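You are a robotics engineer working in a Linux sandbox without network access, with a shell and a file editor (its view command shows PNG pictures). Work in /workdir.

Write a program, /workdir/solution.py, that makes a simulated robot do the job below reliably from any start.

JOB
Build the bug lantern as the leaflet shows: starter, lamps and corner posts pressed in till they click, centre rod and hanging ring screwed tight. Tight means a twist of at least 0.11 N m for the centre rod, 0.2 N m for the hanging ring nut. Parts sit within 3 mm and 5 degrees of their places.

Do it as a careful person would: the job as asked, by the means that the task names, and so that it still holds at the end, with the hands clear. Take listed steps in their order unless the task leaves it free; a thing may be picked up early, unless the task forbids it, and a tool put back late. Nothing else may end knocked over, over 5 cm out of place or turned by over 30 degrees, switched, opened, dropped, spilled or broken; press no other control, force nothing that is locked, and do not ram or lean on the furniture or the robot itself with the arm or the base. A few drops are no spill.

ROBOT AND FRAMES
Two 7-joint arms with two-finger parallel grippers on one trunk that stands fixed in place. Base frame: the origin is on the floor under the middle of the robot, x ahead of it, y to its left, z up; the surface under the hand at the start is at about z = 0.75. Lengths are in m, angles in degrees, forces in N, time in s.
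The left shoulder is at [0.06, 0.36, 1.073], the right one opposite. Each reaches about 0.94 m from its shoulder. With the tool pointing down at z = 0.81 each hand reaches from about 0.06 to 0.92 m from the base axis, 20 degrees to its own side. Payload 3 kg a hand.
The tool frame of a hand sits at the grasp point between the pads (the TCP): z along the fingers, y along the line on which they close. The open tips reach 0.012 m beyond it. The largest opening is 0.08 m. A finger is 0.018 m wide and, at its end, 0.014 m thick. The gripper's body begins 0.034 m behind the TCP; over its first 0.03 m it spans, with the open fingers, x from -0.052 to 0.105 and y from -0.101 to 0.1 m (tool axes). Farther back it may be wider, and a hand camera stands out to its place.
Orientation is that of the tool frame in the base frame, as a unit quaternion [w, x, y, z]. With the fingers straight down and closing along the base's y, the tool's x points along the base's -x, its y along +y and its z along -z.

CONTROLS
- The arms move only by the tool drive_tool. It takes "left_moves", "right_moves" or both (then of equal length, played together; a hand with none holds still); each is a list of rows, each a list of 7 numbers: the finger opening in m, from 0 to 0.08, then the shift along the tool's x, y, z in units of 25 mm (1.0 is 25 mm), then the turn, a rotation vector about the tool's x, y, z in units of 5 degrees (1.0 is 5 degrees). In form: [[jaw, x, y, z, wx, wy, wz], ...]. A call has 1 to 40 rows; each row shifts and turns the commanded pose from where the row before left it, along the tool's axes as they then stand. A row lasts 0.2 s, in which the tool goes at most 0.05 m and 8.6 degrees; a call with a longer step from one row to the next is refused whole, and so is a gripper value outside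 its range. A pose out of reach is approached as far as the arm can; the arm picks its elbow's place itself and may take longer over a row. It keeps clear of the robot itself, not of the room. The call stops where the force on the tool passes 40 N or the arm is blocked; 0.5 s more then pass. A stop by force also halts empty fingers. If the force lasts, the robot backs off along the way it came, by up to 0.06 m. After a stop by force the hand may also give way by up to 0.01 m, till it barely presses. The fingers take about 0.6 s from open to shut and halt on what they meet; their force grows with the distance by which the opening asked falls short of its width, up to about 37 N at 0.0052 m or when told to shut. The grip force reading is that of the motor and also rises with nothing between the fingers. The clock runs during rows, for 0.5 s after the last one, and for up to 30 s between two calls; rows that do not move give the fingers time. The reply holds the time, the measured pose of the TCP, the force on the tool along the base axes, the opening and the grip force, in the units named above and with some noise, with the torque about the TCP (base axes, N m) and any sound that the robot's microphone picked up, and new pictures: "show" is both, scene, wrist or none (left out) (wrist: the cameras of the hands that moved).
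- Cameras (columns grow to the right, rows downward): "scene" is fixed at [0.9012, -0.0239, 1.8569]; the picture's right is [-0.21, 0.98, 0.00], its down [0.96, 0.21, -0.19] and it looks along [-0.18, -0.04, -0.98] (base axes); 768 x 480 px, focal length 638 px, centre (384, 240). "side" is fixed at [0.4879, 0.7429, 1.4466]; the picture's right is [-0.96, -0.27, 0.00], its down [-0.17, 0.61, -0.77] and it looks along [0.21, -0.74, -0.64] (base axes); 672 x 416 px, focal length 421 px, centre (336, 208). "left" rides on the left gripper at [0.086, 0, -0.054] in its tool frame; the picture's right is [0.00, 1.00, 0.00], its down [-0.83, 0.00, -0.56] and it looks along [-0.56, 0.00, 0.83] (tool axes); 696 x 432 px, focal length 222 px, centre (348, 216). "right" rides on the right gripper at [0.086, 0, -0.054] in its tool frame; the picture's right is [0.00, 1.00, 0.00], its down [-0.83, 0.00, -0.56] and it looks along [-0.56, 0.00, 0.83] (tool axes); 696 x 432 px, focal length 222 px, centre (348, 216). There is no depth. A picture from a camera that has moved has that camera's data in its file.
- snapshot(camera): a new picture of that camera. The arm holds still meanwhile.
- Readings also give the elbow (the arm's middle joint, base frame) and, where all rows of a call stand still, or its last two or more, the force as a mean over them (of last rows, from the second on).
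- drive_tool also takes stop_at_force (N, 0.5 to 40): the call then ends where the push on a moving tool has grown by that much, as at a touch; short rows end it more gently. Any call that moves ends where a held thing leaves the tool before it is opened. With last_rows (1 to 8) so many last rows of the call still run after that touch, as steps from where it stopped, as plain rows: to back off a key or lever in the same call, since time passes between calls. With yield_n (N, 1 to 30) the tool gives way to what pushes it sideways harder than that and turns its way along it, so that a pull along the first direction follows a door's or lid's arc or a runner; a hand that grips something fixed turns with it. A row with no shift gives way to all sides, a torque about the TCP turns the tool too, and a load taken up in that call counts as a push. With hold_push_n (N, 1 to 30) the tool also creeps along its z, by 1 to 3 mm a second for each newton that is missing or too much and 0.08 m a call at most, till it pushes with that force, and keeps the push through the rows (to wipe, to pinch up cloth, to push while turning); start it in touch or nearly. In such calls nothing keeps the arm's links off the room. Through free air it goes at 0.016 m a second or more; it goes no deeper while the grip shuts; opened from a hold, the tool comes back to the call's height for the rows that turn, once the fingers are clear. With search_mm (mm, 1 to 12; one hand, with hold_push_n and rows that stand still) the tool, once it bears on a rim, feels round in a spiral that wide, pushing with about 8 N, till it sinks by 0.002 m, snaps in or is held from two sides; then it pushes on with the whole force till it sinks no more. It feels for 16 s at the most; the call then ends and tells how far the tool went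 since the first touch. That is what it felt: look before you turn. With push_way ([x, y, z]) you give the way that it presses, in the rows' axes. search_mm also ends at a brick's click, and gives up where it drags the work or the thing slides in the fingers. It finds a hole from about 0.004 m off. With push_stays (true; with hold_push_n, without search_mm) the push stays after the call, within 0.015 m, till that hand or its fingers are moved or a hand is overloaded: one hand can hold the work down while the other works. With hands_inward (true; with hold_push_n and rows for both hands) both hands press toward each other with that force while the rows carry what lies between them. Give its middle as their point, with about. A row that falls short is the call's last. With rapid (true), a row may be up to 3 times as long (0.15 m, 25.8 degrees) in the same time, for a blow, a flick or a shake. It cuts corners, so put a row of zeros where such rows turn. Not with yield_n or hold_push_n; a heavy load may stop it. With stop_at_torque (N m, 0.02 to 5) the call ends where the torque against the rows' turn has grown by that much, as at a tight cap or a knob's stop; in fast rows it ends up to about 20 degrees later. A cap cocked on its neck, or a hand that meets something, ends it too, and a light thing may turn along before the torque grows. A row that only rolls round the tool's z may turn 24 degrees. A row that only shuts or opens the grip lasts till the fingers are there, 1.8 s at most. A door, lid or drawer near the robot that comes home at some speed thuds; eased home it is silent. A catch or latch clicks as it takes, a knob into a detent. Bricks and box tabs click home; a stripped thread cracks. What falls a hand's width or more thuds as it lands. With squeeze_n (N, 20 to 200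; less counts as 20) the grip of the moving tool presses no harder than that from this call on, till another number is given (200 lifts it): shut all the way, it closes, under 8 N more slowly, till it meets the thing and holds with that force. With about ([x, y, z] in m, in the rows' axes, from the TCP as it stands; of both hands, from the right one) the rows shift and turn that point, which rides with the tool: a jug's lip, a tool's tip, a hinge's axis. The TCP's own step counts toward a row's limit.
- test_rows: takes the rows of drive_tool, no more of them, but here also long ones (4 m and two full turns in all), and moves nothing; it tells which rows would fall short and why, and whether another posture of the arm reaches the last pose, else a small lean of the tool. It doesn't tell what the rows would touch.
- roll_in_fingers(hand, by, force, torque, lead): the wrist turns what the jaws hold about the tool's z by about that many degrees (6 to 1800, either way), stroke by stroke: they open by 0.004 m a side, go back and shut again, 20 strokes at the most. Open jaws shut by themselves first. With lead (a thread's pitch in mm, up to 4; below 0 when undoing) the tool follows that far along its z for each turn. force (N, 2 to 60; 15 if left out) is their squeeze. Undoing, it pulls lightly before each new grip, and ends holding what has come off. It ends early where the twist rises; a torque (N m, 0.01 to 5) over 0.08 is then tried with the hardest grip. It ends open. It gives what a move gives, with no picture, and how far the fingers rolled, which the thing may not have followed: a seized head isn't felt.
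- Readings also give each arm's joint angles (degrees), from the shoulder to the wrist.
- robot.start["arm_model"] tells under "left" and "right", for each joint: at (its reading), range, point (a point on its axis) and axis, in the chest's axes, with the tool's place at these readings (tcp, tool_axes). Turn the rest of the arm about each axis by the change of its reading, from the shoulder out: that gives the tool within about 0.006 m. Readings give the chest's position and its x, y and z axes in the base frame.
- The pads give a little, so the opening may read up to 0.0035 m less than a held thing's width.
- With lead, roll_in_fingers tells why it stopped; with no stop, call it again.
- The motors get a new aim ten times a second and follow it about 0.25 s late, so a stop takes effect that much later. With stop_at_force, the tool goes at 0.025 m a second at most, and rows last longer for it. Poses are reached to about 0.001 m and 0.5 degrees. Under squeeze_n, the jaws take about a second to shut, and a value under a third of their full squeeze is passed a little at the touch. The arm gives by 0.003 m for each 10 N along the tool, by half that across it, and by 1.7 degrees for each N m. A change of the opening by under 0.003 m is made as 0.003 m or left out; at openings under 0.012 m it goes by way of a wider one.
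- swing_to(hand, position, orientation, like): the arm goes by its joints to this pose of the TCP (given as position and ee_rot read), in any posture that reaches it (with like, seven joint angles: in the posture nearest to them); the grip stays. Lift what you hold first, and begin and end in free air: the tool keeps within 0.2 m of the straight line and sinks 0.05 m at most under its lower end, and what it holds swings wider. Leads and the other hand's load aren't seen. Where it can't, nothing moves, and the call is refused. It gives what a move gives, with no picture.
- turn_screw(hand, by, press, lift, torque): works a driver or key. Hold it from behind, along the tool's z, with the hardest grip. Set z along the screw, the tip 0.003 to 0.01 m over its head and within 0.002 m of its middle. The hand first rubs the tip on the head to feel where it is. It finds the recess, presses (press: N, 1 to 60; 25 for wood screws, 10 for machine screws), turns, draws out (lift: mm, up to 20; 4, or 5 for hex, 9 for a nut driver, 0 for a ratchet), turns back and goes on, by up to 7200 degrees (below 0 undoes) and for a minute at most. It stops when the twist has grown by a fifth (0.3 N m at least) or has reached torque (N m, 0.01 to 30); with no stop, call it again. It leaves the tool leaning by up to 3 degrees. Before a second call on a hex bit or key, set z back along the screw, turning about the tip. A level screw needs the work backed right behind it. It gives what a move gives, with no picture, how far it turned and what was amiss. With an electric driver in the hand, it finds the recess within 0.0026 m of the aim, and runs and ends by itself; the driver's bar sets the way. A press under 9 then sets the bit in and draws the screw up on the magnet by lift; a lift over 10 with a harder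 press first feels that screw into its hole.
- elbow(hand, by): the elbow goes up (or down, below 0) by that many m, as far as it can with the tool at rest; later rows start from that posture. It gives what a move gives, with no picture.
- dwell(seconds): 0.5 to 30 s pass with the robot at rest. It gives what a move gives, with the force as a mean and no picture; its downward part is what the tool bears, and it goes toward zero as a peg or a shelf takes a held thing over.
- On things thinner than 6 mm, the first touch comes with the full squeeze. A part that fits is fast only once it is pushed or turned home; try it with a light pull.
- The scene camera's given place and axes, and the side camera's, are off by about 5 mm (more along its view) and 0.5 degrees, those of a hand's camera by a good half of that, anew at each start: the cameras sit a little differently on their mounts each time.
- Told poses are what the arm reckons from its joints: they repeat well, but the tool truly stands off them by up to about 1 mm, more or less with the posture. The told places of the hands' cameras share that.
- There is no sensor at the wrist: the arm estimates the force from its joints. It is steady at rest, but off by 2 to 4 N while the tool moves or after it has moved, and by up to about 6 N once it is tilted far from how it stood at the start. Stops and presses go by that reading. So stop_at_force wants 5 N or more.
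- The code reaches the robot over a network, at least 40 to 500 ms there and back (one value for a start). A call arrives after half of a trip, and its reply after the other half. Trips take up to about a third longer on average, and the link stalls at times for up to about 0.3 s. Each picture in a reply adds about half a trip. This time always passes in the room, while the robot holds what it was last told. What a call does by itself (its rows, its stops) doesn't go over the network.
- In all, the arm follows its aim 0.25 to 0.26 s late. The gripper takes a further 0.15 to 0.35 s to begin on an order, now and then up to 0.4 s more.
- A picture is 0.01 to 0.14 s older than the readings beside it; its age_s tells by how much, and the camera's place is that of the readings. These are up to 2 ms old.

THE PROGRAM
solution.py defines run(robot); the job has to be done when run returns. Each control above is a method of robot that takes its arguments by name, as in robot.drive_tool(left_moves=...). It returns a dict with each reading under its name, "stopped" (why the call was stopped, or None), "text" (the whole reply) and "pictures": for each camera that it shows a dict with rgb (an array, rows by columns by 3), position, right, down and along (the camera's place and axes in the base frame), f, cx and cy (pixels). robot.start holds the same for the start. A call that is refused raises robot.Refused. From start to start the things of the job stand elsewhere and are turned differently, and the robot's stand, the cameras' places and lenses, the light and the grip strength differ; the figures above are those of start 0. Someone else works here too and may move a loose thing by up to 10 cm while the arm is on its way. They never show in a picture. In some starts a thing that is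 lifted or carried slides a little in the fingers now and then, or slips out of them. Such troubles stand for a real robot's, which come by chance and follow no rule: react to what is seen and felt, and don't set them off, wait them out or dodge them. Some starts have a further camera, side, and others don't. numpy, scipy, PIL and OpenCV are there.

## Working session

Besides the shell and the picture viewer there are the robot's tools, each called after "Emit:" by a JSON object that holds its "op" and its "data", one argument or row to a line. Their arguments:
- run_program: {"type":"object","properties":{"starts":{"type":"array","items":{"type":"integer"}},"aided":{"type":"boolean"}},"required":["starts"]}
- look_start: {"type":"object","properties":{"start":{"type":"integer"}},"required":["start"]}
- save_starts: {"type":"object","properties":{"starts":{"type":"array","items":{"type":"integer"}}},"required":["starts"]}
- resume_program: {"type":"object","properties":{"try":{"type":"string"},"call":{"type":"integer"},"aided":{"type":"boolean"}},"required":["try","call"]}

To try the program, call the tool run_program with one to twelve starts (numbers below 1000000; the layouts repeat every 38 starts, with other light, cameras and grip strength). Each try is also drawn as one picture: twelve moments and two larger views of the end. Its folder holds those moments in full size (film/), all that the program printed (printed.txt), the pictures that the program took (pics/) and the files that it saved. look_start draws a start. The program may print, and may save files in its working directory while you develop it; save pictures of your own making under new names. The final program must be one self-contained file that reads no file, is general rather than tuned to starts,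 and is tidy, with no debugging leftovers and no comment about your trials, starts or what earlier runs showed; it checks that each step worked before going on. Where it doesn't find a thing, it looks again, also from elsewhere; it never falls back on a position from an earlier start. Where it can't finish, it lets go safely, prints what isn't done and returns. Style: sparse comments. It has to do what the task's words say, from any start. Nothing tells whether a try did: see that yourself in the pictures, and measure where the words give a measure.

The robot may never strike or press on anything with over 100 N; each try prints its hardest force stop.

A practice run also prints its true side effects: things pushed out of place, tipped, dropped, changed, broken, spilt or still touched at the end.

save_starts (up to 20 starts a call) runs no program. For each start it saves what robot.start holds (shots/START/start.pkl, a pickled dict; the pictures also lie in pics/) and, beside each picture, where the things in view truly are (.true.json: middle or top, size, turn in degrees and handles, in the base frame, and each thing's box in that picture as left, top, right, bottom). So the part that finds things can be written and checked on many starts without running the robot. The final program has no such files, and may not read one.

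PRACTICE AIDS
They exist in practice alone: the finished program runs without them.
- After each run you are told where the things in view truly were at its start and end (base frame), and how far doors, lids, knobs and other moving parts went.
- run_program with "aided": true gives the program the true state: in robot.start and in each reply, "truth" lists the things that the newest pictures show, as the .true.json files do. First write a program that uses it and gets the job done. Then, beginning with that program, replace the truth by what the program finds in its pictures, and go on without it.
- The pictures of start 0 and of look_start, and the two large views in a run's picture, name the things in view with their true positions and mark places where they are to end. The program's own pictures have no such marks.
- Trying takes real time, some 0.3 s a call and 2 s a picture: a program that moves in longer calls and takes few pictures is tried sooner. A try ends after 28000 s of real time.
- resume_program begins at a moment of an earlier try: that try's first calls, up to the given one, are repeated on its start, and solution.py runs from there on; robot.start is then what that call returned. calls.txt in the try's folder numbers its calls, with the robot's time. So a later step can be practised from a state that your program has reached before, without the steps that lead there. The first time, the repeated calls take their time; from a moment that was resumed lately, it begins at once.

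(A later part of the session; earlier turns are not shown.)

```bash
cd /workdir; cat src/a_geom.py src/b_shapes.py
```

```text
"""Builds the bug lantern in the leaflet's order. Lengths are in mm, angles in degrees."""
import functools
import itertools
from dataclasses import dataclass, replace

import cv2
import numpy as np
from scipy.optimize import least_squares
from scipy.spatial import ConvexHull, cKDTree
from scipy.spatial.transform import Rotation

X, Y, Z = np.eye(3)
TABLE = 750.0
RNG = np.random.default_rng(1)


# ---------------------------------------------------------------- geometry

def unit(v):
    return v / (np.linalg.norm(v, axis=-1, keepdims=True) + 1e-12)


def shift(*p):
    T = np.eye(4)
    T[:3, 3] = np.hstack(p)
    return T


def turn(axis, angle=1.0):
    T = np.eye(4)
    T[:3, :3] = Rotation.from_rotvec(np.multiply(axis, angle), degrees=True).as_matrix()
    return T


def frame(p, x, y, z):
    T = shift(p)
    T[:3, :3] = np.column_stack([x, y, z])
    return T


def inv(T):
    return frame(-T[:3, :3].T @ T[:3, 3], *T[:3, :3])


def apply(T, points):
    return np.asarray(points, float) @ T[:3, :3].T + T[:3, 3]


def twist(d):
    return shift(d[:3]) @ turn(d[3:])


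def untwist(T):
    return np.r_[T[:3, 3], Rotation.from_matrix(T[:3, :3]).as_rotvec(degrees=True)]


def apart(A, B):
    d = untwist(inv(A) @ B)
    return np.linalg.norm(d[:3]), np.linalg.norm(d[3:])


def above(T, height):
    return shift(0, 0, height) @ T


def spun(T, point, axis, angle):
    return shift(point) @ turn(axis, angle) @ shift(-np.asarray(point)) @ T


def angle_between(a, b):
    return np.degrees(np.arccos(np.clip(np.sum(a * b, -1), -1, 1)))


def yaw_of(T):
    return np.degrees(np.arctan2(T[1, 0], T[0, 0]))


def wrap(angle, period=360):
    return (angle + period / 2) % period - period / 2


def box(x0, x1, y0, y1, z0, z1):
    return np.array(list(itertools.product((x0, x1), (y0, y1), (z0, z1))), float)


def disc(r, z, sides=16):
    a = np.arange(sides) * 2 * np.pi / sides
    r = r * 2 / (1 + np.cos(np.pi / sides))
    return np.column_stack([r * np.cos(a), r * np.sin(a), np.full(sides, float(z))])


def drum(r, z0, z1):
    return np.vstack([disc(r, z0), disc(r, z1)])


def rounded(w, d, r, z):
    a = np.radians([0, 30, 60, 90])
    arc = np.column_stack([w - r + r * np.cos(a), d - r + r * np.sin(a), np.full(4, float(z))])
    return np.vstack([arc, arc[::-1] * [-1, 1, 1], arc * [-1, -1, 1], arc[::-1] * [1, -1, 1]])


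def oblong(w, d, z):
    return np.array([[w, d, z], [-w, d, z], [-w, -d, z], [w, -d, z]], float)


def walls(*outlines):
    """The convex pieces of a closed wall whose cross-section runs through the given outlines."""
    rings = np.array(outlines)
    return [np.vstack([rings[:, i - 1], rings[:, i]]) for i in range(rings.shape[1])]


def chamfered(wall, z0, z1):
    return (0, z0), (0, z1), (0.25 * wall, z1), (wall, z1 - wall), (wall, z0)


def socket(w, d, wall, z0, z1):
    return walls(*[oblong(w - inset, d - inset, z) for inset, z in chamfered(wall, z0, z1)])


def sleeve(r, wall, z0, z1):
    return walls(*[disc(r - inset, z, 12) for inset, z in chamfered(wall, z0, z1)])


def paint(colour, solids, T=np.eye(4)):
    return [(apply(T, s), colour) for s in solids]


GREEN, CREAM, BLACK, GREY, WOOD, VIOLET, BRASS, STEEL, RED, WHITE, PAD = range(11)
COLOURS = np.array([(40, 68, 40), (195, 175, 145), (32, 30, 30), (155, 140, 122), (160, 112, 68), (120, 88, 145),
                    (185, 125, 35), (135, 122, 105), (160, 35, 30), (175, 165, 150), (55, 48, 48)], float)


class Shape:
    """A union of coloured convex solids, with points sampled along its edges and over its skin."""

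    def __init__(self, solids, pitch=2.0):
        self.solids, self.pitch = solids, pitch
        planes, edges, skin = [], [], []
        for points, _ in solids:
            hull = ConvexHull(points)
            faces = np.unique(np.round(hull.equations, 3) + 0.0, axis=0)
            planes.append(faces)
            for i, corners in enumerate(hull.simplices):
                for k, j in enumerate(hull.neighbors[i]):
                    n1, n2 = hull.equations[i, :3], hull.equations[j, :3]
                    if j > i and n1 @ n2 < 0.995:
                        a, b = points[np.delete(corners, k)]
                        n = max(1, round(np.linalg.norm(b - a) / pitch))
                        along = a + np.outer((np.arange(n) + 0.5) / n, b - a)
                        edges.append(np.hstack([along, np.tile(np.r_[unit(b - a), n1, n2], (n, 1))]))
            low, high = points.min(0), points.max(0)
            lattice = np.stack(np.meshgrid(*[np.linspace(a, b, int((b - a) / 7) + 2) for a, b in zip(low, high)]), -1)
            lattice = lattice.reshape(-1, 3)
            height = lattice @ faces[:, :3].T + faces[:, 3]
            lattice -= height.max(1, keepdims=True) * faces[height.argmax(1), :3]
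            on = (abs(height.max(1)) < 4) & ((lattice @ faces[:, :3].T + faces[:, 3]).max(1) < 0.2)
            skin += [points, lattice[on]]
        most = max(map(len, planes))
        self.planes = np.array([np.resize(p, (most, 4)) for p in planes], np.float32)
        self.colours = np.array([c for _, c in solids])
        self.low = np.array([p.min(0) for p, _ in solids], np.float32)
        self.high = np.array([p.max(0) for p, _ in solids], np.float32)
        edges = np.vstack(edges)
        self.edges = edges[RNG.permutation(len(edges))].reshape(-1, 4, 3)
        skin = np.vstack(skin + [edges[:, :3]])
        self.skin = skin[np.unique(np.round(skin / 4), axis=0, return_index=True)[1]]
        self.middle = (self.low.min(0) + self.high.max(0)).astype(float) / 2
        self.radius = np.linalg.norm(self.skin - self.middle, axis=1).max()

    def cast(self, origin, rays):
        """For the rays that hit: their indices, distances, colours and the normals there."""
        origin, rays = origin.astype(np.float32), rays.astype(np.float32)
        to = self.middle - origin
        near = np.flatnonzero((rays @ to) ** 2 > to @ to - self.radius ** 2 - 1)
        slope = 1 / (rays[near] + 1e-9)
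        enter, leave = np.zeros((1, 1), np.float32), np.full((1, 1), 1e5, np.float32)
        for k in range(3):
            a, b = (np.outer(slope[:, k], bound[:, k] - origin[k]) for bound in (self.low, self.high))
            enter, leave = np.maximum(enter, np.minimum(a, b)), np.minimum(leave, np.maximum(a, b))
        r, s = np.nonzero(enter <= leave)
        r = near[r]
        rate = np.einsum('nkj,nj->nk', self.planes[s, :, :3], rays[r]) + 1e-9
        t = -(self.planes[:, :, :3] @ origin + self.planes[:, :, 3])[s] / rate
        face = np.where(rate < 0, t, -1e9).argmax(1)
        enter = t[np.arange(len(r)), face]
        hit = np.flatnonzero((enter < np.where(rate > 0, t, 1e9).min(1)) & (enter > 0))
        hit = hit[np.argsort(enter[hit])]
        hit = hit[np.unique(r[hit], return_index=True)[1]]
        return r[hit], enter[hit], self.colours[s[hit]], self.planes[s[hit], face[hit], :3]


def joined(bodies):
    return Shape([(apply(T, s), c) for shape, T in bodies for s, c in shape.solids], bodies[0][0].pitch)


def cast(origin, rays, bodies):
    """Distance, colour, normal and body index of what each ray meets first; bodies are (shape, pose) pairs."""
    depth = np.where(rays[:, 2] < -0.05, (TABLE - 0.5 - origin[2]) / np.minimum(rays[:, 2], -0.05), 1e4)
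    colour, normal, owner = np.full(len(rays), WOOD), np.tile(Z, (len(rays), 1)), np.full(len(rays), -1)
    for k, (shape, T) in enumerate(bodies):
        i, t, c, n = shape.cast(apply(inv(T), origin), rays @ T[:3, :3])
        first = (t < depth[i]) | (owner[i] < 0)
        i = i[first]
        depth[i], colour[i], normal[i], owner[i] = t[first], c[first], n[first] @ T[:3, :3].T, k
    return depth, colour, normal, owner


# ---------------------------------------------------------------- the hand and the kit

def finger_shape():
    def slab(x, *section):
        return np.array([(s * x - 0.5, y, z) for y, z in section for s in (-1, 1)])

    body = [slab(8.75, (9.55, 10), (14.5, 10), (14.6, -5.5), (9.55, -5.5)),
            slab(9.4, (8.1, -5.5), (15.3, -5.5), (26.2, -21.8), (17.1, -21.8)),
            slab(9.4, (12.5, -24), (26.2, -21.8), (26.2, -34), (11, -34))]
    return paint(PAD, [slab(8.75, (0, 10), (9.55, 10), (9.55, -5.2), (0, -5.2))]) + paint(WHITE, body)


def finger_pair(gap):
    """Both fingers, with only those edges that stand out clearly in the hand's own camera."""
    shape = Shape([((s + [0, gap / 2, 0]) * [1, side, 1], c) for s, c in finger_shape() for side in (1, -1)], 1.0)
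    y, z, lengthwise = abs(shape.edges[:, 0, 1]) - gap / 2, shape.edges[:, 0, 2], abs(shape.edges[:, 1, 1]) < 0.9
    shape.edges = shape.edges[(y > 2.5) & ((z > -19) | ((y > 20) & (z > -30) & lengthwise))]
    return shape


FINGERS = [Shape([(s * [1, side, 1], c) for s, c in finger_shape()], 3.0) for side in (1, -1)]
HAND_BOXES = [(-20, 20, -103, 103, -48, -34), (-26, 26, -104, 104, -104, -48), (-53, -26, -17, 17, -82, -44),
              (74, 114, -15, 15, -84, -46), (26, 56, -8, 8, -100, -76), (56, 80, -8, 8, -90, -66),
              (-45, 45, -45, 45, -260, -94), (-75, -20, -80, -20, -150, -104)]
FINGER_BOXES = [(-9, 9, 0, 14.6, -5.5, 11), (-9.5, 9.5, 8, 20.5, -14, -5.5), (-9.5, 9.5, 11, 26.2, -34, -14)]
LINK = 62.0
PALM = Shape(paint(WHITE, [box(-15, 15, -100, 100, -60, -34)]), 20.0)
BODY = Shape(paint(WHITE, [box(*b) for b in HAND_BOXES]), 6.0)


def finger_bodies(tool, gap):
    return [(FINGERS[0], tool @ shift(0, gap / 2, 0)), (FINGERS[1], tool @ shift(0, -gap / 2, 0))]


FLOOR = 30.0
QUARTERS = [turn(Z, a) for a in (0, 90, 180, 270)]
HALVES = QUARTERS[::2]
ROUND = [turn(Z, a) for a in range(0, 360, 30)]


def base_solids():
    slab = [rounded(78.5, 78.5, 1, 0), rounded(81.5, 81.5, 4, 3), rounded(81.5, 81.5, 4, 28.5),
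            rounded(80, 80, 2.5, FLOOR)]
    solids = paint(GREEN, [np.vstack(slab)])
    for T in QUARTERS:
        solids += paint(GREEN, socket(13.3, 13.3, 3, FLOOR, 44), T @ shift(66, 66, 0))
        solids += paint(GREEN, [box(62.2, 70, -52.7, 52.7, FLOOR, 43.7)], T)
    for T in HALVES:
        solids += paint(BLACK, socket(48.5, 5, 3, FLOOR, 42), T @ shift(0, 28.5, 0))
        solids += paint(CREAM, socket(12.5, 19.5, 3.1, FLOOR, 43), T @ shift(34, 0, 0))
    return solids + paint(CREAM, sleeve(13.4, 2.8, FLOOR, 41), shift(0, -48, 0)) + paint(STEEL, [drum(3.1, FLOOR, 41)])


def tray_solids():
    rim = walls(rounded(125.5, 165.5, 13, 0), rounded(125.5, 165.5, 13, 11.5), rounded(123.5, 163.5, 11, 11.5),
                rounded(123.5, 163.5, 11, 0))
    return paint(GREY, [np.vstack([rounded(123.5, 163.5, 11, 0), rounded(123.5, 163.5, 11, 4)])] + rim)


def plate_solids(colour, w, h, bars, bar):
    rails = [box(-w, w, -1.5, 1.5, 0, 13.5), box(-w, w, -1.5, 1.5, h - 13.5, h)]
    rails += [box(x, x + 8, -1.5, 1.5, 13.5, h - 13.5) for x in (-w, w - 8)]
    places = np.linspace(8 - w, w - 8, bars + 2)[1:-1]
    return paint(colour, rails + [box(x - bar, x + bar, -1.2, 1.2, 13.5, h - 13.5) for x in places])


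def lamp_solids():
    tube = np.vstack([disc(6.25, 24, 12), disc(6.25, 99, 12), disc(4.7, 103, 12), disc(2, 105, 12)])
    return paint(CREAM, [box(-8.8, 8.8, -16, 16, 0, 24)]) + paint(VIOLET, [tube + [0, 7.2, 0], tube - [0, 7.2, 0]])


def ring_solids():
    hoop = walls(*[disc(13.6 + 2.2 * np.cos(a), 2.2 * np.sin(a), 14) for a in np.arange(10) * np.pi / 5])
    return paint(BRASS, [drum(12, 0, 16.5)]) + paint(BRASS, hoop, shift(0, 0, 31) @ turn(Y, 90))


def roof_solids():
    boss = walls(disc(13.8, 17), disc(13.8, 36), disc(3.6, 36), disc(3.6, 17))
    return paint(GREEN, [np.vstack([oblong(84, 84, 0), oblong(84, 84, 8.3), oblong(12, 12, 22)])] + boss)


RACK_SLOTS = {'wire grid': [shift(-42, y, 4) for y in (-126, -76)],
              'corner post': [shift(85, y, 4) for y in (-120, -40, 40, 120)],
              'guard panel': [shift(-42, y, 4) for y in (-22, 28, 78, 128)]}
ROD_SLOT = shift(95, -45, 4)


def rack_solids():
    sizes = {'wire grid': (48, 4.6), 'corner post': (13.2, 13.2), 'guard panel': (63, 4.6)}
    return tray_solids() + [s for name, slots in RACK_SLOTS.items() for T in slots
                            for s in paint(GREY, socket(*sizes[name], 2.6, 0, 16), T)]


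def holder_solids():
    lamps = [s for x in (30, 90) for s in paint(GREY, socket(12, 19.5, 3, 4, 12), shift(x, -110, 0))]
    return tray_solids() + lamps + paint(GREY, sleeve(11, 3, 0, 21), ROD_SLOT)


BASE = Shape(base_solids())
RACK = Shape(rack_solids(), 4.0)
TRAY = Shape(holder_solids(), 3.0)
LEAFLET = Shape(paint(CREAM, [box(0, 2, -210, 210, 0, 297)], turn(Y, 29)), 4.0)
ROD = Shape(paint(STEEL, [drum(7, 0, 89), drum(9.2, 89, 114.5), drum(2.5, 114.5, 160)]))
STARTER = Shape(paint(CREAM, [drum(10.4, 0, 20.3), drum(10.4, 27.3, 34)]) + paint(RED, [drum(10.4, 20.3, 27.3)]), 1.0)
LAMP = Shape(lamp_solids(), 1.5)
GRID = Shape(plate_solids(STEEL, 45, 100, 0, 0), 1.5)
POST = Shape(paint(BLACK, [box(-5.1, 5.1, -5.1, 5.1, 0, 120)] + [apply(T, box(2.6, 10, 2.6, 10, 0, 120)) for T in QUARTERS]))
PANEL = Shape(plate_solids(GREEN, 60, 104, 8, 1.5))
ROOF = Shape(roof_solids())
RING = Shape(ring_solids(), 1.0)


def resting(shape, *turns):
    """The poses in which the shape rests on the origin after each of these turns."""
    poses = [T @ shift(-shape.middle) for T in turns]
    return [shift(0, 0, -apply(T, shape.skin)[:, 2].min()) @ T for T in poses]


@dataclass(eq=False)
class Spot:
    """A place to grip a part: its x and z, the width there and the ways the jaws may lie round the part's axis."""
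    x: float
    z: float
    width: float
    spins: list
    cost: float = 0.0


@dataclass(eq=False)
class Kind:
    """turns leave it looking the same; seats are in the base's frame; depth is how far it goes in."""
    name: str
    shape: Shape
    turns: list
    rests: list
    spots: list = ()
    seats: list = ()
    depth: float = 0.0
    fastening: str = 'loose'
    quality: float = 0.6


UP, FLAT, ON_EDGE = np.eye(4), turn(Y, 90), turn(X, 90)
FLIP = shift(0, 0, 120) @ turn(X, 180)
CROSSWISE = QUARTERS[1::2]
KINDS = {k.name: k for k in [
    Kind('base', BASE, [UP], [UP], [Spot(x, 45, 67, HALVES) for x in (28, -28)]),
    Kind('rack', RACK, [UP], [UP]),
    Kind('tray', TRAY, [UP], [UP]),
    Kind('leaflet', LEAFLET, [UP], [UP]),
    Kind('centre rod', ROD, ROUND, resting(ROD, UP, turn(Y, 88.6)),
         [Spot(0, 134, 5, ROUND), Spot(0, 70, 14, ROUND, 1)], [shift(0, 0, 36)], 5, 'screw'),
    Kind('starter', STARTER, ROUND, resting(STARTER, UP, FLAT),
         [Spot(0, 27, 20.8, ROUND), Spot(0, 31, 20.8, ROUND, 0.7)], [shift(0, -48, FLOOR)], 11, 'press'),
    Kind('lamp', LAMP, HALVES, resting(LAMP, UP, turn(Y, 92), turn(X, 91.6)),
         [Spot(0, 12, 32, HALVES), Spot(0, 92, 12.5, CROSSWISE, 0.3), Spot(0, 12, 17.6, CROSSWISE, 0.3)]
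         + [Spot(0, z, 27, HALVES) for z in (42, 67, 91)], [T @ shift(34, 0, FLOOR) for T in HALVES], 13, 'press'),
    Kind('wire grid', GRID, HALVES, resting(GRID, UP, ON_EDGE),
         [Spot(x, z, 3, HALVES, abs(x) / 40 + (z - 96) / 6) for x in (0, 8, -8, 16, -16, 24, -24, 34, -34) for z in (96, 101)],
         [T @ shift(0, 28.5, FLOOR) for T in HALVES], 12),
    Kind('corner post', POST, QUARTERS + [T @ FLIP for T in QUARTERS], resting(POST, UP, FLAT),
         [Spot(0, z, 20, QUARTERS) for z in (104, 16)] + [Spot(0, 60, 20, QUARTERS, 1)],
         [T @ shift(66, 66, FLOOR) for T in QUARTERS], 15, 'press'),
    Kind('guard panel', PANEL, HALVES, resting(PANEL, UP, ON_EDGE),
         [Spot(x, 100, 3, HALVES, abs(x) / 40) for x in (0, 18, -18, 28, -28, 37, -37)],
         [T @ shift(0, 66, 44) for T in QUARTERS], 106),
    Kind('roof', ROOF, QUARTERS, [UP], [Spot(0, 36, 27.6, ROUND)], [shift(0, 0, 150)], 40),
    Kind('hanging ring', RING, HALVES, resting(RING, UP, *[FLAT @ turn(Z, a) for a in (0, 35, 90, -35)]),
         [Spot(0, 45, 4.4, CROSSWISE), Spot(0, 6, 24, ROUND)], [shift(0, 0, 190) @ T for T in ROUND[:6]], 0, 'screw'),
]}
```

```bash
cd /workdir; cat src/c_vision.py src/d_hand.py
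```

```text
# ---------------------------------------------------------------- vision

MOUNT = frame([86.3, 0, -54.1], Y, unit(np.array([-0.8267, 0, -0.5627])), unit(np.array([-0.5627, 0, 0.8267])))


# Brightness, redness and blueness of each material against the table's wood (logarithms), with their spreads.
TINTS = {GREEN: (-0.6, -0.62, 0.12, 0.4, 0.12, 0.17), BLACK: (-1.2, -0.22, 0.33, 0.3, 0.1, 0.15),
         GREY: (0.1, -0.19, 0.29, 0.33, 0.06, 0.1), WOOD: (0.0, -0.01, 0.03, 0.35, 0.06, 0.11),
         VIOLET: (0.0, -0.08, 0.82, 0.35, 0.09, 0.17), BRASS: (-0.1, 0.0, -0.6, 0.45, 0.12, 0.24),
         RED: (-0.6, 0.5, 0.22, 0.4, 0.2, 0.18)}
TINT_OF = np.array([list(TINTS).index({CREAM: GREY, STEEL: GREY, WHITE: GREY, PAD: BLACK}.get(c, c)) for c in range(11)])


class Camera:
    def __init__(self):
        self.mount, self.wood = MOUNT, None


class View:
    """One picture. For a hand's camera it also knows the tool's pose and how far the fingers stood apart."""

    def __init__(self, picture, source, gap=None):
        self.source, self.gap, self.f = source, gap, picture['f']
        self.centre = np.array([picture['cx'], picture['cy']]) - 0.5
        self.image = cv2.GaussianBlur(picture['rgb'].astype(np.float32), (0, 0), 0.6)
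        self.size = np.array(self.image.shape[1::-1])
        axes = Rotation.from_matrix(np.column_stack([picture[k] for k in ('right', 'down', 'along')])).as_matrix()
        self.tool = frame(1000 * np.array(picture['position']), *axes.T) @ inv(MOUNT)
        self.blockers = [] if gap is None else [(PALM, self.tool)] + finger_bodies(self.tool, gap)
        if source.wood is None:
            pixels = self.project(np.column_stack([RNG.uniform([600, -500], [900, 500], (4000, 2)), np.full(4000, TABLE)]))
            colours = np.log(sample(self.image, pixels[self.shows(pixels)][None])[0] + 8)
            order = np.argsort(colours[:, 2] - colours[:, 0])
            source.wood = np.median(colours[order[:len(order) // 3]], axis=0)

    @property
    def camera(self):
        return self.tool @ self.source.mount

    def tints(self):
        """For each pixel, how likely it shows each material."""
        r, g, b = np.moveaxis(np.log(self.image + 8) - self.source.wood, 2, 0).astype(np.float32)
        traits = (r + g + b) / 3, r - g, b - g
        odds = np.array([(1 + sum(((traits[k] - t[k]) / t[k + 3]) ** 2 for k in range(3)) / 6) ** -4.5 for t in TINTS.values()])
        return odds / (odds.sum(0) + 1e-3)

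    def open_area(self, bodies):
        """For each pixel, whether it sees down to the table or a tray past the hands and these bodies."""
        pixels = np.stack(np.meshgrid(*[np.arange(1.5, n, 4) for n in self.size]), -1)
        rays = self.rays(pixels.reshape(-1, 2))
        depth, _, _, owner = cast(self.camera[:3, 3], rays, self.blockers + bodies)
        free = (owner < 0) | (self.camera[2, 3] + depth * rays[:, 2] < TABLE + 12)
        return cv2.resize(cv2.erode(free.reshape(pixels.shape[:2]).astype(np.float32), np.ones((2, 2))), tuple(self.size))

    def project(self, points):
        p = apply(inv(self.camera), points)
        return self.centre + self.f * p[..., :2] / np.maximum(p[..., 2:], 1.0)

    def rays(self, pixels):
        return unit(np.insert((pixels - self.centre) / self.f, 2, 1.0, axis=-1)) @ self.camera[:3, :3].T

    def shows(self, pixels, margin=2):
        return ((pixels > margin) & (pixels < self.size - 1 - margin)).all(-1)


def sample(image, pixels, mode=cv2.INTER_LINEAR):
    p = pixels.astype(np.float32)
    return cv2.remap(image, p[..., 0], p[..., 1], mode, borderMode=cv2.BORDER_REPLICATE)


def across(view, points, tangents):
    pixels = view.project(points)
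    step = view.project(points + 0.5 * tangents) - pixels
    return pixels, unit(step)[:, ::-1] * [1, -1], 2 * np.linalg.norm(step, axis=1)


def outline(view, shape, T, others, most=450):
    """The shape's edge points that should show in the view, with the colour step across each and a weight."""
    origin = view.camera[:3, 3]
    edges = shape.edges
    sight = edges[:, 0] - apply(inv(T), origin)
    front = np.einsum('nkj,nj->nk', edges[:, 2:], sight) < 0
    sharp = np.einsum('nj,nj->n', edges[:, 2], edges[:, 3]) < 0.75
    edges = edges[(front[:, 0] != front[:, 1]) | (sharp & front[:, 0])]
    points = apply(T, edges[:, 0])
    pixels, normals, scale = across(view, points, edges[:, 1] @ T[:3, :3].T)
    keep = np.flatnonzero(view.shows(pixels) & (RNG.random(len(edges)) < 1.2 * scale))[:4 * most]
    edges, points, pixels, normals = edges[keep], points[keep], pixels[keep], normals[keep]
    probes = np.vstack([pixels, pixels - 0.9 * normals, pixels + 0.9 * normals])
    found = cast(origin, view.rays(probes), [(shape, T)] + others)
    depth, colour, normal, owner = (a.reshape(3, len(edges), *a.shape[1:]) for a in found)
    distance = np.linalg.norm(points - origin, axis=1)
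    seen = (depth[0] > distance - 1.2) & ((owner[1] == 0) | (owner[2] == 0))
    seen &= ~((owner[1:] != 0) & (depth[1:] < distance - 4)).any(0)
    step, mean = COLOURS[colour[2]] - COLOURS[colour[1]], COLOURS[colour[2]] + COLOURS[colour[1]]
    level = np.linalg.norm(mean, axis=1, keepdims=True)
    brighter = (step * mean).sum(1, keepdims=True) / level ** 2
    step = np.where(abs(brighter) > 0.25, step, step - brighter * mean)
    vague = (colour[1:] == STEEL).any(0) | ((colour[1:] == WHITE).any(0) & (abs(brighter[:, 0]) < 0.25))
    signed = (np.linalg.norm(step, axis=1) > 0.06 * level[:, 0]) & ~vague
    step = unit(step) * np.where(abs(brighter) > 0.25, 1.0, 1.8) * signed[:, None]
    crease = (normal[1] * normal[2]).sum(1) < 0.8
    weight = np.where(signed, 1.0, np.where(colour[1] != colour[2], 0.7, 0.3 * crease)) * seen
    keep = np.flatnonzero(weight)[:most]
    return edges[keep, :2], step[keep], weight[keep]


def peaks(view, pixels, normals, steps, reach):
    """Offsets and strengths of the clearest edges on a line across each pixel."""
    offsets = np.arange(-2 * reach - 3, 2 * reach + 4) / 2
    profile = sample(view.image, pixels[:, None] + offsets[:, None] * normals[:, None], cv2.INTER_CUBIC)
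    change = profile[:, 2:] - profile[:, :-2]
    signed = np.einsum('nmc,nc->nm', change, steps)
    slope = np.where(steps.any(1)[:, None], signed, np.linalg.norm(change, axis=2))
    a, b, c = slope[:, :-2], slope[:, 1:-1], slope[:, 2:]
    top = (b > a) & (b >= c) & (b > 0)
    place = offsets[2:-2] + top * 0.25 * (a - c) / np.minimum(a - 2 * b + c, -1e-6)
    relative = top * b / (np.linalg.norm(profile[:, 2:-2], axis=2) + 30)
    strength = relative ** 2 / (relative ** 2 + 0.035 ** 2)
    strength *= (0.55 + 0.45 * relative / (relative.max(1, keepdims=True) + 1e-6))
    best = np.argsort(-strength, axis=1)[:, :2 + reach // 2]
    return np.take_along_axis(place, best, 1), np.take_along_axis(strength, best, 1)


def nearest(moves, places, strengths, blur):
    error = places - moves[..., None]
    match = strengths * np.exp(-0.5 * (error / blur) ** 2)
    k = match.argmax(-1)[..., None]
    return np.take_along_axis(error, k, -1)[..., 0], np.take_along_axis(match, k, -1)[..., 0]


def fit(shape, T, views, others, sigma, about=None, blocked=True):
    """Moves the shape onto the edges in the views. sigma says how far off it may be along and round the axes
    of the frame `about`. Returns the pose, the share of its edges that were found and the information matrix."""
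    about = T @ shift(shape.middle) if about is None else about
    sigma = np.asarray(sigma, float)
    start, d, quality, information = inv(about) @ T, np.zeros(6), 0.0, np.zeros((6, 6))
    lines = None
    for stage in range(3):
        F = about @ twist(d * sigma)
        T = F @ start
        if stage < 2:
            lines = [(v, *outline(v, shape, T, others + (v.blockers if blocked else []), 600 // (len(views) + 1)))
                     for v in views]
            lines = [line for line in lines if len(line[1]) > 5]
        if not lines:
            return T, 0.0, information
        rows = []
        for view, edges, steps, weight in lines:
            points = apply(T, edges[:, 0])
            pixels, normals, _ = across(view, points, edges[:, 1] @ T[:3, :3].T)
            moved = [points + 0.1 * a for a in about[:3, :3].T]
            moved += [points + np.radians(0.1) * np.cross(a, points - F[:3, 3]) for a in about[:3, :3].T]
            rows.append((view, pixels, normals, steps, 10 * ((view.project(np.array(moved)) - pixels) * normals).sum(2).T))
        raw = np.vstack([r[4] for r in rows])
        J, weight = raw * sigma, np.concatenate([line[3] for line in lines])
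        spread = np.percentile(np.linalg.norm(J, axis=1), 85)
        reach = int(np.clip(2.5 * spread, 3, 24)) if stage == 0 else 3
        places, strengths = (np.vstack(a) for a in zip(*[peaks(*r[:4], reach) for r in rows]))
        weight = weight / weight.sum()
        tries, blurs = np.zeros((1, 6)), [1.2, 0.9, 0.7, 0.7, 0.7]
        if stage == 0:
            blur = np.clip(spread / 4, 1.0, 2.5)
            grid = np.arange(-reach, reach + 0.1, 0.5)
            table = nearest(np.tile(grid[:, None], len(J)), places, strengths, blur)[1]
            tries = RNG.normal(size=(2500, 6)) * RNG.uniform(0.4, 1.3, (2500, 1)) * (sigma > 0)
            cells = np.clip(np.rint(2 * (tries @ J.T + reach)), 0, len(grid) - 1).astype(int)
            score = table[cells, np.arange(len(J))] @ weight - 0.004 * (tries ** 2).sum(1)
            tries = np.vstack([np.zeros(6), tries[np.argsort(-score)[:15]]])
            blurs = np.geomspace(blur, 0.8, 7)
        for blur in blurs:
            error, match = nearest(tries @ J.T, places, strengths, blur)
            w = 250 * match * weight
            H = np.einsum('kn,ni,nj->kij', w, J, J, optimize=True) + np.eye(6)
            tries = tries + np.linalg.solve(H, ((w * error) @ J - tries - d)[..., None])[..., 0]
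        match = nearest(tries @ J.T, places, strengths, 0.8)[1]
        k = np.argmax(match @ weight - 0.004 * ((tries + d) ** 2).sum(1))
        d, quality = d + tries[k], match[k] @ weight
        information = raw.T @ (raw * (250 * match[k] * weight)[:, None])
    return about @ twist(d * sigma) @ start, quality, information


def colour_match(shape, T, views, others):
    """How well the pictures' colours agree with the shape where it should show."""
    points = apply(T, shape.skin[RNG.integers(len(shape.skin), size=300)] * 0.9 + 0.1 * shape.middle)
    tints, odds = [], []
    for view in views:
        pixels = view.project(points)
        pixels = pixels[view.shows(pixels)]
        _, colour, _, owner = cast(view.camera[:3, 3], view.rays(pixels), [(shape, T)] + others + view.blockers)
        column, row = np.rint(pixels[owner == 0]).astype(int).T
        tints += list(TINT_OF[colour[owner == 0]])
        odds += list(view.tints[TINT_OF[colour[owner == 0]], row, column])
    tints, odds = np.array(tints), np.array(odds)
    return np.average(odds, weights=np.bincount(tints)[tints] ** -0.5) if len(odds) > 15 else 0.0


def marks(shape, T):
    """Points in the shape with their tints, and points round it, as rows of x, y, z, tint and weight."""
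    low, high = apply(T, shape.skin).min(0), apply(T, shape.skin).max(0)
    aims = apply(T, shape.skin[RNG.integers(len(shape.skin), size=900)] * 0.93 + 0.07 * shape.middle)
    eye = (low + high) / 2 + [-60, 0, 300]
    rays = unit(aims - eye)
    depth, colour, _, owner = cast(eye, rays, [(shape, T)])
    points, tints = (eye + rays * depth[:, None])[owner == 0], TINT_OF[colour[owner == 0]]
    share = np.bincount(tints)[tints] ** -0.6
    pick = RNG.choice(len(points), 48, p=share / share.sum())
    rows = np.column_stack([points[pick], tints[pick], np.full(48, 1 / 48)])
    flat = apply(T, shape.skin)[:, :2]
    rim = cv2.convexHull(flat.astype(np.float32))[:, 0].astype(float)
    rim = np.vstack([rim, rim[:1]])
    length = np.r_[0, np.cumsum(np.linalg.norm(np.diff(rim, axis=0), axis=1))]
    rim = np.column_stack([np.interp(np.linspace(0, length[-1], 24, endpoint=False), length, c) for c in rim.T])
    rim += 9 * unit(np.roll(rim, -1, 0) - np.roll(rim, 1, 0))[:, ::-1] * [1, -1]
    main = np.bincount(tints[pick]).argmax()
    return np.vstack([rows, np.column_stack([rim, np.full((24, 3), [min(high[2], 10), main, -0.5 / 24])])])


def seeds(shape, rests, views, region, others, count):
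    """The poses on the table within the region (x0, x1, y0, y1) whose colours suit the shape best."""
    cell, pad = 2.5, int(shape.radius / 2.5) + 8
    xs, ys = (np.arange(a - pad * cell, b + pad * cell, cell) for a, b in (region[:2], region[2:]))
    size = len(xs) - 2 * pad, len(ys) - 2 * pad
    areas = [view.open_area(others) for view in views]

    @functools.cache
    def level(z):
        pixels = [v.project(np.stack(np.broadcast_arrays(xs[:, None], ys, TABLE + 2 + z), -1)) for v in views]
        return [(v, p, v.shows(p) * sample(area, p)) for v, p, area in zip(views, pixels, areas)]

    @functools.cache
    def chart(z, tint):
        odds = sum(seen * sample(v.tints[tint], p) for v, p, seen in level(z))
        return cv2.GaussianBlur((odds + 0.02) / (sum(seen for _, _, seen in level(z)) + 0.15), (0, 0), 0.8)

    found = []
    for rest in rests:
        rows = marks(shape, rest)
        for yaw in np.linspace(0, 360, 4 * int(shape.radius / 10 + 3), endpoint=False):
            score = np.zeros(size, np.float32)
            cells = np.rint(apply(turn(Z, yaw), rows[:, :3])[:, :2] / cell).astype(int) + pad
            for (i, j), (_, _, z, tint, weight) in zip(cells, rows):
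                score += weight * chart(5 * round(z / 5), int(tint))[i:i + size[0], j:j + size[1]]
            tops = np.argwhere(score == cv2.dilate(score, np.ones((9, 9))))
            tops = tops[np.argsort(-score[tuple(tops.T)])[:4]]
            found += [(score[i, j], shift(xs[i + pad], ys[j + pad], TABLE + 2) @ turn(Z, yaw) @ rest) for i, j in tops]
    found.sort(key=lambda f: -f[0])
    return [T for score, T in found if score > 0.55 * found[0][0]][:60 * count]


def alike(kind, A, B, distance, angle):
    if np.linalg.norm(apply(A, kind.shape.middle) - apply(B, kind.shape.middle)) > distance:
        return False
    return max(np.trace((A @ S)[:3, :3].T @ B[:3, :3]) for S in kind.turns) > 1 + 2 * np.cos(np.radians(angle))


def clearest(views, shape, T, others, count=3):
    """The views that show most of the shape."""
    points = apply(T, shape.skin[RNG.integers(len(shape.skin), size=60)] * 0.9 + 0.1 * shape.middle)

    def merit(view):
        pixels = view.project(points)
        depth, _, _, owner = cast(view.camera[:3, 3], view.rays(pixels), [(shape, T)] + others + view.blockers)
        return ((owner == 0) * view.shows(pixels) / depth).sum()

    return views if len(views) <= count else sorted(views, key=merit)[-count:]


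def settle(kind, T, views, others, sigma):
    """Fits a resting thing; sigma is its doubt sideways, in height, in tilt and in yaw. Returns pose and credit."""
    side, height, tilt, yaw = sigma
    about, views = shift(apply(T, kind.shape.middle)), clearest(views, kind.shape, T, others)
    T, quality, _ = fit(kind.shape, T, views, others, [side, side, height, tilt, tilt, yaw], about)
    return T, quality / kind.quality * min(1.0, 0.25 + colour_match(kind.shape, T, views, others))


def search(kind, views, region, others, taken=(), count=8):
    """The likeliest pose of a thing of this kind in the region, away from the poses already taken."""
    tried, best, spacing = [], (None, 0.0), 8 + np.ptp(kind.shape.skin[:, :2], axis=0).min() / 2
    for T in seeds(kind.shape, kind.rests, views, region, others, count):
        if any(alike(kind, T, S, spacing, 180) for S in taken) or any(alike(kind, T, S, 14, 20) for S in tried):
            continue
        tried.append(T)
        T, _ = settle(kind, T, views, others, (3, 1.5, 1, 250 / kind.shape.radius))
        T, credit = settle(kind, T, views, others, (1.5, 1, 60 / kind.shape.radius, 120 / kind.shape.radius))
        if credit > best[1] and not any(alike(kind, T, S, spacing, 180) for S in taken):
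            best = T, credit
        if len(tried) == count:
            break
    return best


def calibrate(views, base=None):
    """Finds how a hand's camera sits on its mount, from the fingers and, if it is known, the base in its pictures."""
    source, terms = views[0].source, []

    def term(view, T, information, about, doubt):
        spread = np.linalg.inv(information + 1e-3 * np.eye(6)) + np.diag(np.square(doubt))
        return view.tool, inv(view.camera) @ about, inv(T) @ about, np.linalg.cholesky(np.linalg.inv(spread)).T

    def misses(d):
        mount, moved = MOUNT @ twist(d[:6]), twist(np.r_[d[6:9], 0, 0, d[9]])
        rows = [W @ untwist(inv(tool @ mount @ seen) @ (base @ moved if on_base else tool) @ local)
                for on_base, (tool, seen, local, W) in terms]
        return np.concatenate(rows + [d[:6] / [3, 3, 3, 0.3, 0.3, 0.3], d[6:] / [9, 9, 0.7, 9]])

    for view in views:
        pair, T = finger_pair(view.gap), view.tool
        for sigma in ([3, 3, 3, 0.1, 0.1, 0.1], [1, 1, 1, 0.2, 0.2, 0.2]):
            T, quality, information = fit(pair, T, [view], [], sigma, view.tool, blocked=False)
        if quality > 0.6:
            terms.append((False, term(view, T, information, T, [0.6, 0.15, 0.6, 0.08, 0.5, 0.08])))
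        if base is not None:
            about = base @ shift(0, 0, 35)
            T, quality, information = fit(BASE, base, [view], [], [2, 2, 1, 0.25, 0.25, 0.7], about)
            if quality > 0.35:
                terms.append((True, term(view, T, information, T @ shift(0, 0, 35), [0.5, 0.5, 0.5, 0.1, 0.1, 0.1])))
    source.mount = MOUNT @ twist(least_squares(misses, np.zeros(10), loss='soft_l1').x[:6])


# ---------------------------------------------------------------- arms and hands

class Setback(Exception):
    """A step did not go as planned."""


class Arm:
    """One arm's kinematics, for many postures at once."""

    def __init__(self, start, name):
        model = start['arm_model'][name]
        chest = frame(1000 * np.array(start['chest position']), *start['chest axes'])
        self.zero = np.array(model['at'], float)
        self.points = apply(chest, 1000 * np.array(model['point']))
        self.axes = unit(np.array(model['axis']) @ chest[:3, :3].T)
        self.tool = chest @ frame(1000 * np.array(model['tcp']), *model['tool_axes'])
        self.low, self.high = (np.array(model['range']) + [9, -9]).T
        self.low[3] = 34

    def forward(self, joints):
        """The tool's pose, and a point and the direction of each joint's axis."""
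        R, t, points, axes = np.tile(np.eye(3), (len(joints), 1, 1)), np.zeros((len(joints), 3)), [], []
        for p, a, angle in zip(self.points, self.axes, np.radians(joints - self.zero).T[:, :, None, None]):
            points.append(R @ p + t)
            axes.append(R @ a)
            K = np.cross(np.eye(3), a)
            R = R @ (np.eye(3) + np.sin(angle) * K + (1 - np.cos(angle)) * K @ K)
            t = points[-1] - R @ p
        T = np.tile(np.eye(4), (len(joints), 1, 1))
        T[:, :3, :3], T[:, :3, 3] = R, t
        return T @ self.tool, np.stack(points, 1), np.stack(axes, 1)

    def guess(self, goals):
        reach = goals[:, :3, 3] - 200 * goals[:, :3, 2] - self.points[0]
        joints = np.tile([0.0, 30, 0, 80, 0, 70, 0], (len(goals), 1))
        joints[:, 0] = np.degrees(np.arctan2(reach[:, 1], reach[:, 0])) * np.sign(self.axes[0, 2])
        T, _, axes = self.forward(joints)
        rest = Rotation.from_matrix(goals[:, :3, :3] @ T[:, :3, :3].transpose(0, 2, 1)).as_quat()
        roll = 2 * np.degrees(np.arctan2((rest[:, :3] * axes[:, 6]).sum(1), rest[:, 3]))
        middle = (self.low[6] + self.high[6]) / 2
        joints[:, 6] = np.clip(middle + wrap(roll - middle), self.low[6], self.high[6])
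        return joints

    def solve(self, goals, joints=None):
        """Joint angles for the goals, and by how much the tool then misses each."""
        joints = self.guess(goals) if joints is None else np.tile(joints, (len(goals), 1))
        for _ in range(30):
            T, points, axes = self.forward(joints)
            swing = Rotation.from_matrix(goals[:, :3, :3] @ T[:, :3, :3].transpose(0, 2, 1)).as_rotvec()
            error = np.hstack([goals[:, :3, 3] - T[:, :3, 3], 300 * swing])
            if abs(error).max() < 0.05:
                break
            J = np.concatenate([np.cross(axes, T[:, None, :3, 3] - points), 300 * axes], 2)
            for _ in range(2):
                step = np.degrees(J @ np.linalg.solve(J.transpose(0, 2, 1) @ J + 100 * np.eye(6), error[..., None]))[..., 0]
                J = J * ~((joints <= self.low) & (step < 0) | (joints >= self.high) & (step > 0))[..., None]
            step /= np.maximum(1, abs(step).max(1, keepdims=True) / 15)
            joints = np.clip(joints + step, self.low, self.high)
        return joints, np.linalg.norm(error, axis=1)

    def knuckles(self, joints):
        """Middles of balls of radius LINK that cover the wrist and the forearm."""
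        T, points, axes = self.forward(joints)
        wrist, back = points[:, 5], unit(points[:, 3] - points[:, 5])
        balls = [wrist + d * back + s * axes[:, 5] for d in (0, 90, 180, 280) for s in (-40, 40)]
        return np.stack(balls + [(wrist + T[:, :3, 3] - 207 * T[:, :3, 2]) / 2], 1)


class Hand:
    def __init__(self, robot, name):
        self.robot, self.name, self.side = robot, name, 1 if name == 'left' else -1
        self.arm, self.camera, self.jaw = Arm(robot.start, name), Camera(), 80.0
        self.part = self.grip = None
        self.read(robot.start)

    def read(self, reply):
        w, x, y, z = reply[self.name + '_ee_rot']
        self.pose = frame(1000 * np.array(reply[self.name + '_position']), *Rotation.from_quat([x, y, z, w]).as_matrix().T)
        self.joints = np.array(reply[self.name + '_joint angles'])
        self.gap = 1000 * reply[self.name + '_finger_gap']
        self.force = np.array(reply[self.name + '_wrist_force'])
        self.torque = np.array(reply[self.name + '_torque'])
        self.stopped, self.heard = reply['stopped'] or '', str(reply.get('heard') or '')

    def rows(self, poses, stride=45.0):
        rows, here = [], self.pose
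        for goal in poses:
            d = untwist(inv(here) @ goal)
            count = int(max(np.linalg.norm(d[:3]) / stride, np.linalg.norm(d[3:]) / 8.2)) + 1
            rows += [np.r_[d[:3] @ turn(d[3:], k / count)[:3, :3], d[3:]] / count for k in range(count)]
            here = goal
        return rows

    def scaled(self, rows):
        return {self.name + '_moves': [[self.jaw / 1000, *map(float, row[:3] / 25), *map(float, row[3:] / 5)] for row in rows]}

    def drive(self, rows, still=0, **options):
        """Plays the rows. Returns whether a stop that was asked for ended them."""
        rows = list(rows) + [np.zeros(6)] * still
        for first in range(0, len(rows), 40):
            self.read(self.robot.drive_tool(**self.scaled(rows[first:first + 40]), **options))
            if 'left the tool' in self.stopped or (self.stopped and not options):
                raise Setback(f'the {self.name} hand {self.stopped}')
            if self.stopped:
                return True
        return False

    def move(self, *poses, stride=45.0, still=0, **options):
        return self.drive(self.rows(poses, stride), still, **options)

    def swing(self, goal):
        x, y, z, w = Rotation.from_matrix(goal[:3, :3]).as_quat().tolist()
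        like = self.arm.solve(goal[None])[0][0].tolist()
        self.read(self.robot.swing_to(hand=self.name, position=(goal[:3, 3] / 1000).tolist(), orientation=[w, x, y, z], like=like))
        self.drive([], 2)

    def falls_short(self, poses):
        rows = self.rows(poses)
        return len(rows) <= 40 and 'short by' in self.robot.test_rows(**self.scaled(rows))['text']

    def open(self, width):
        self.jaw = float(min(width, 80))
        self.drive([], 1)

    def look(self):
        view = View(self.robot.snapshot(camera=self.name)['pictures'][self.name], self.camera, self.gap)
        self.pose = view.tool
        return view

    def bodies(self):
        return [(BODY, self.pose)] + finger_bodies(self.pose, self.gap)
```

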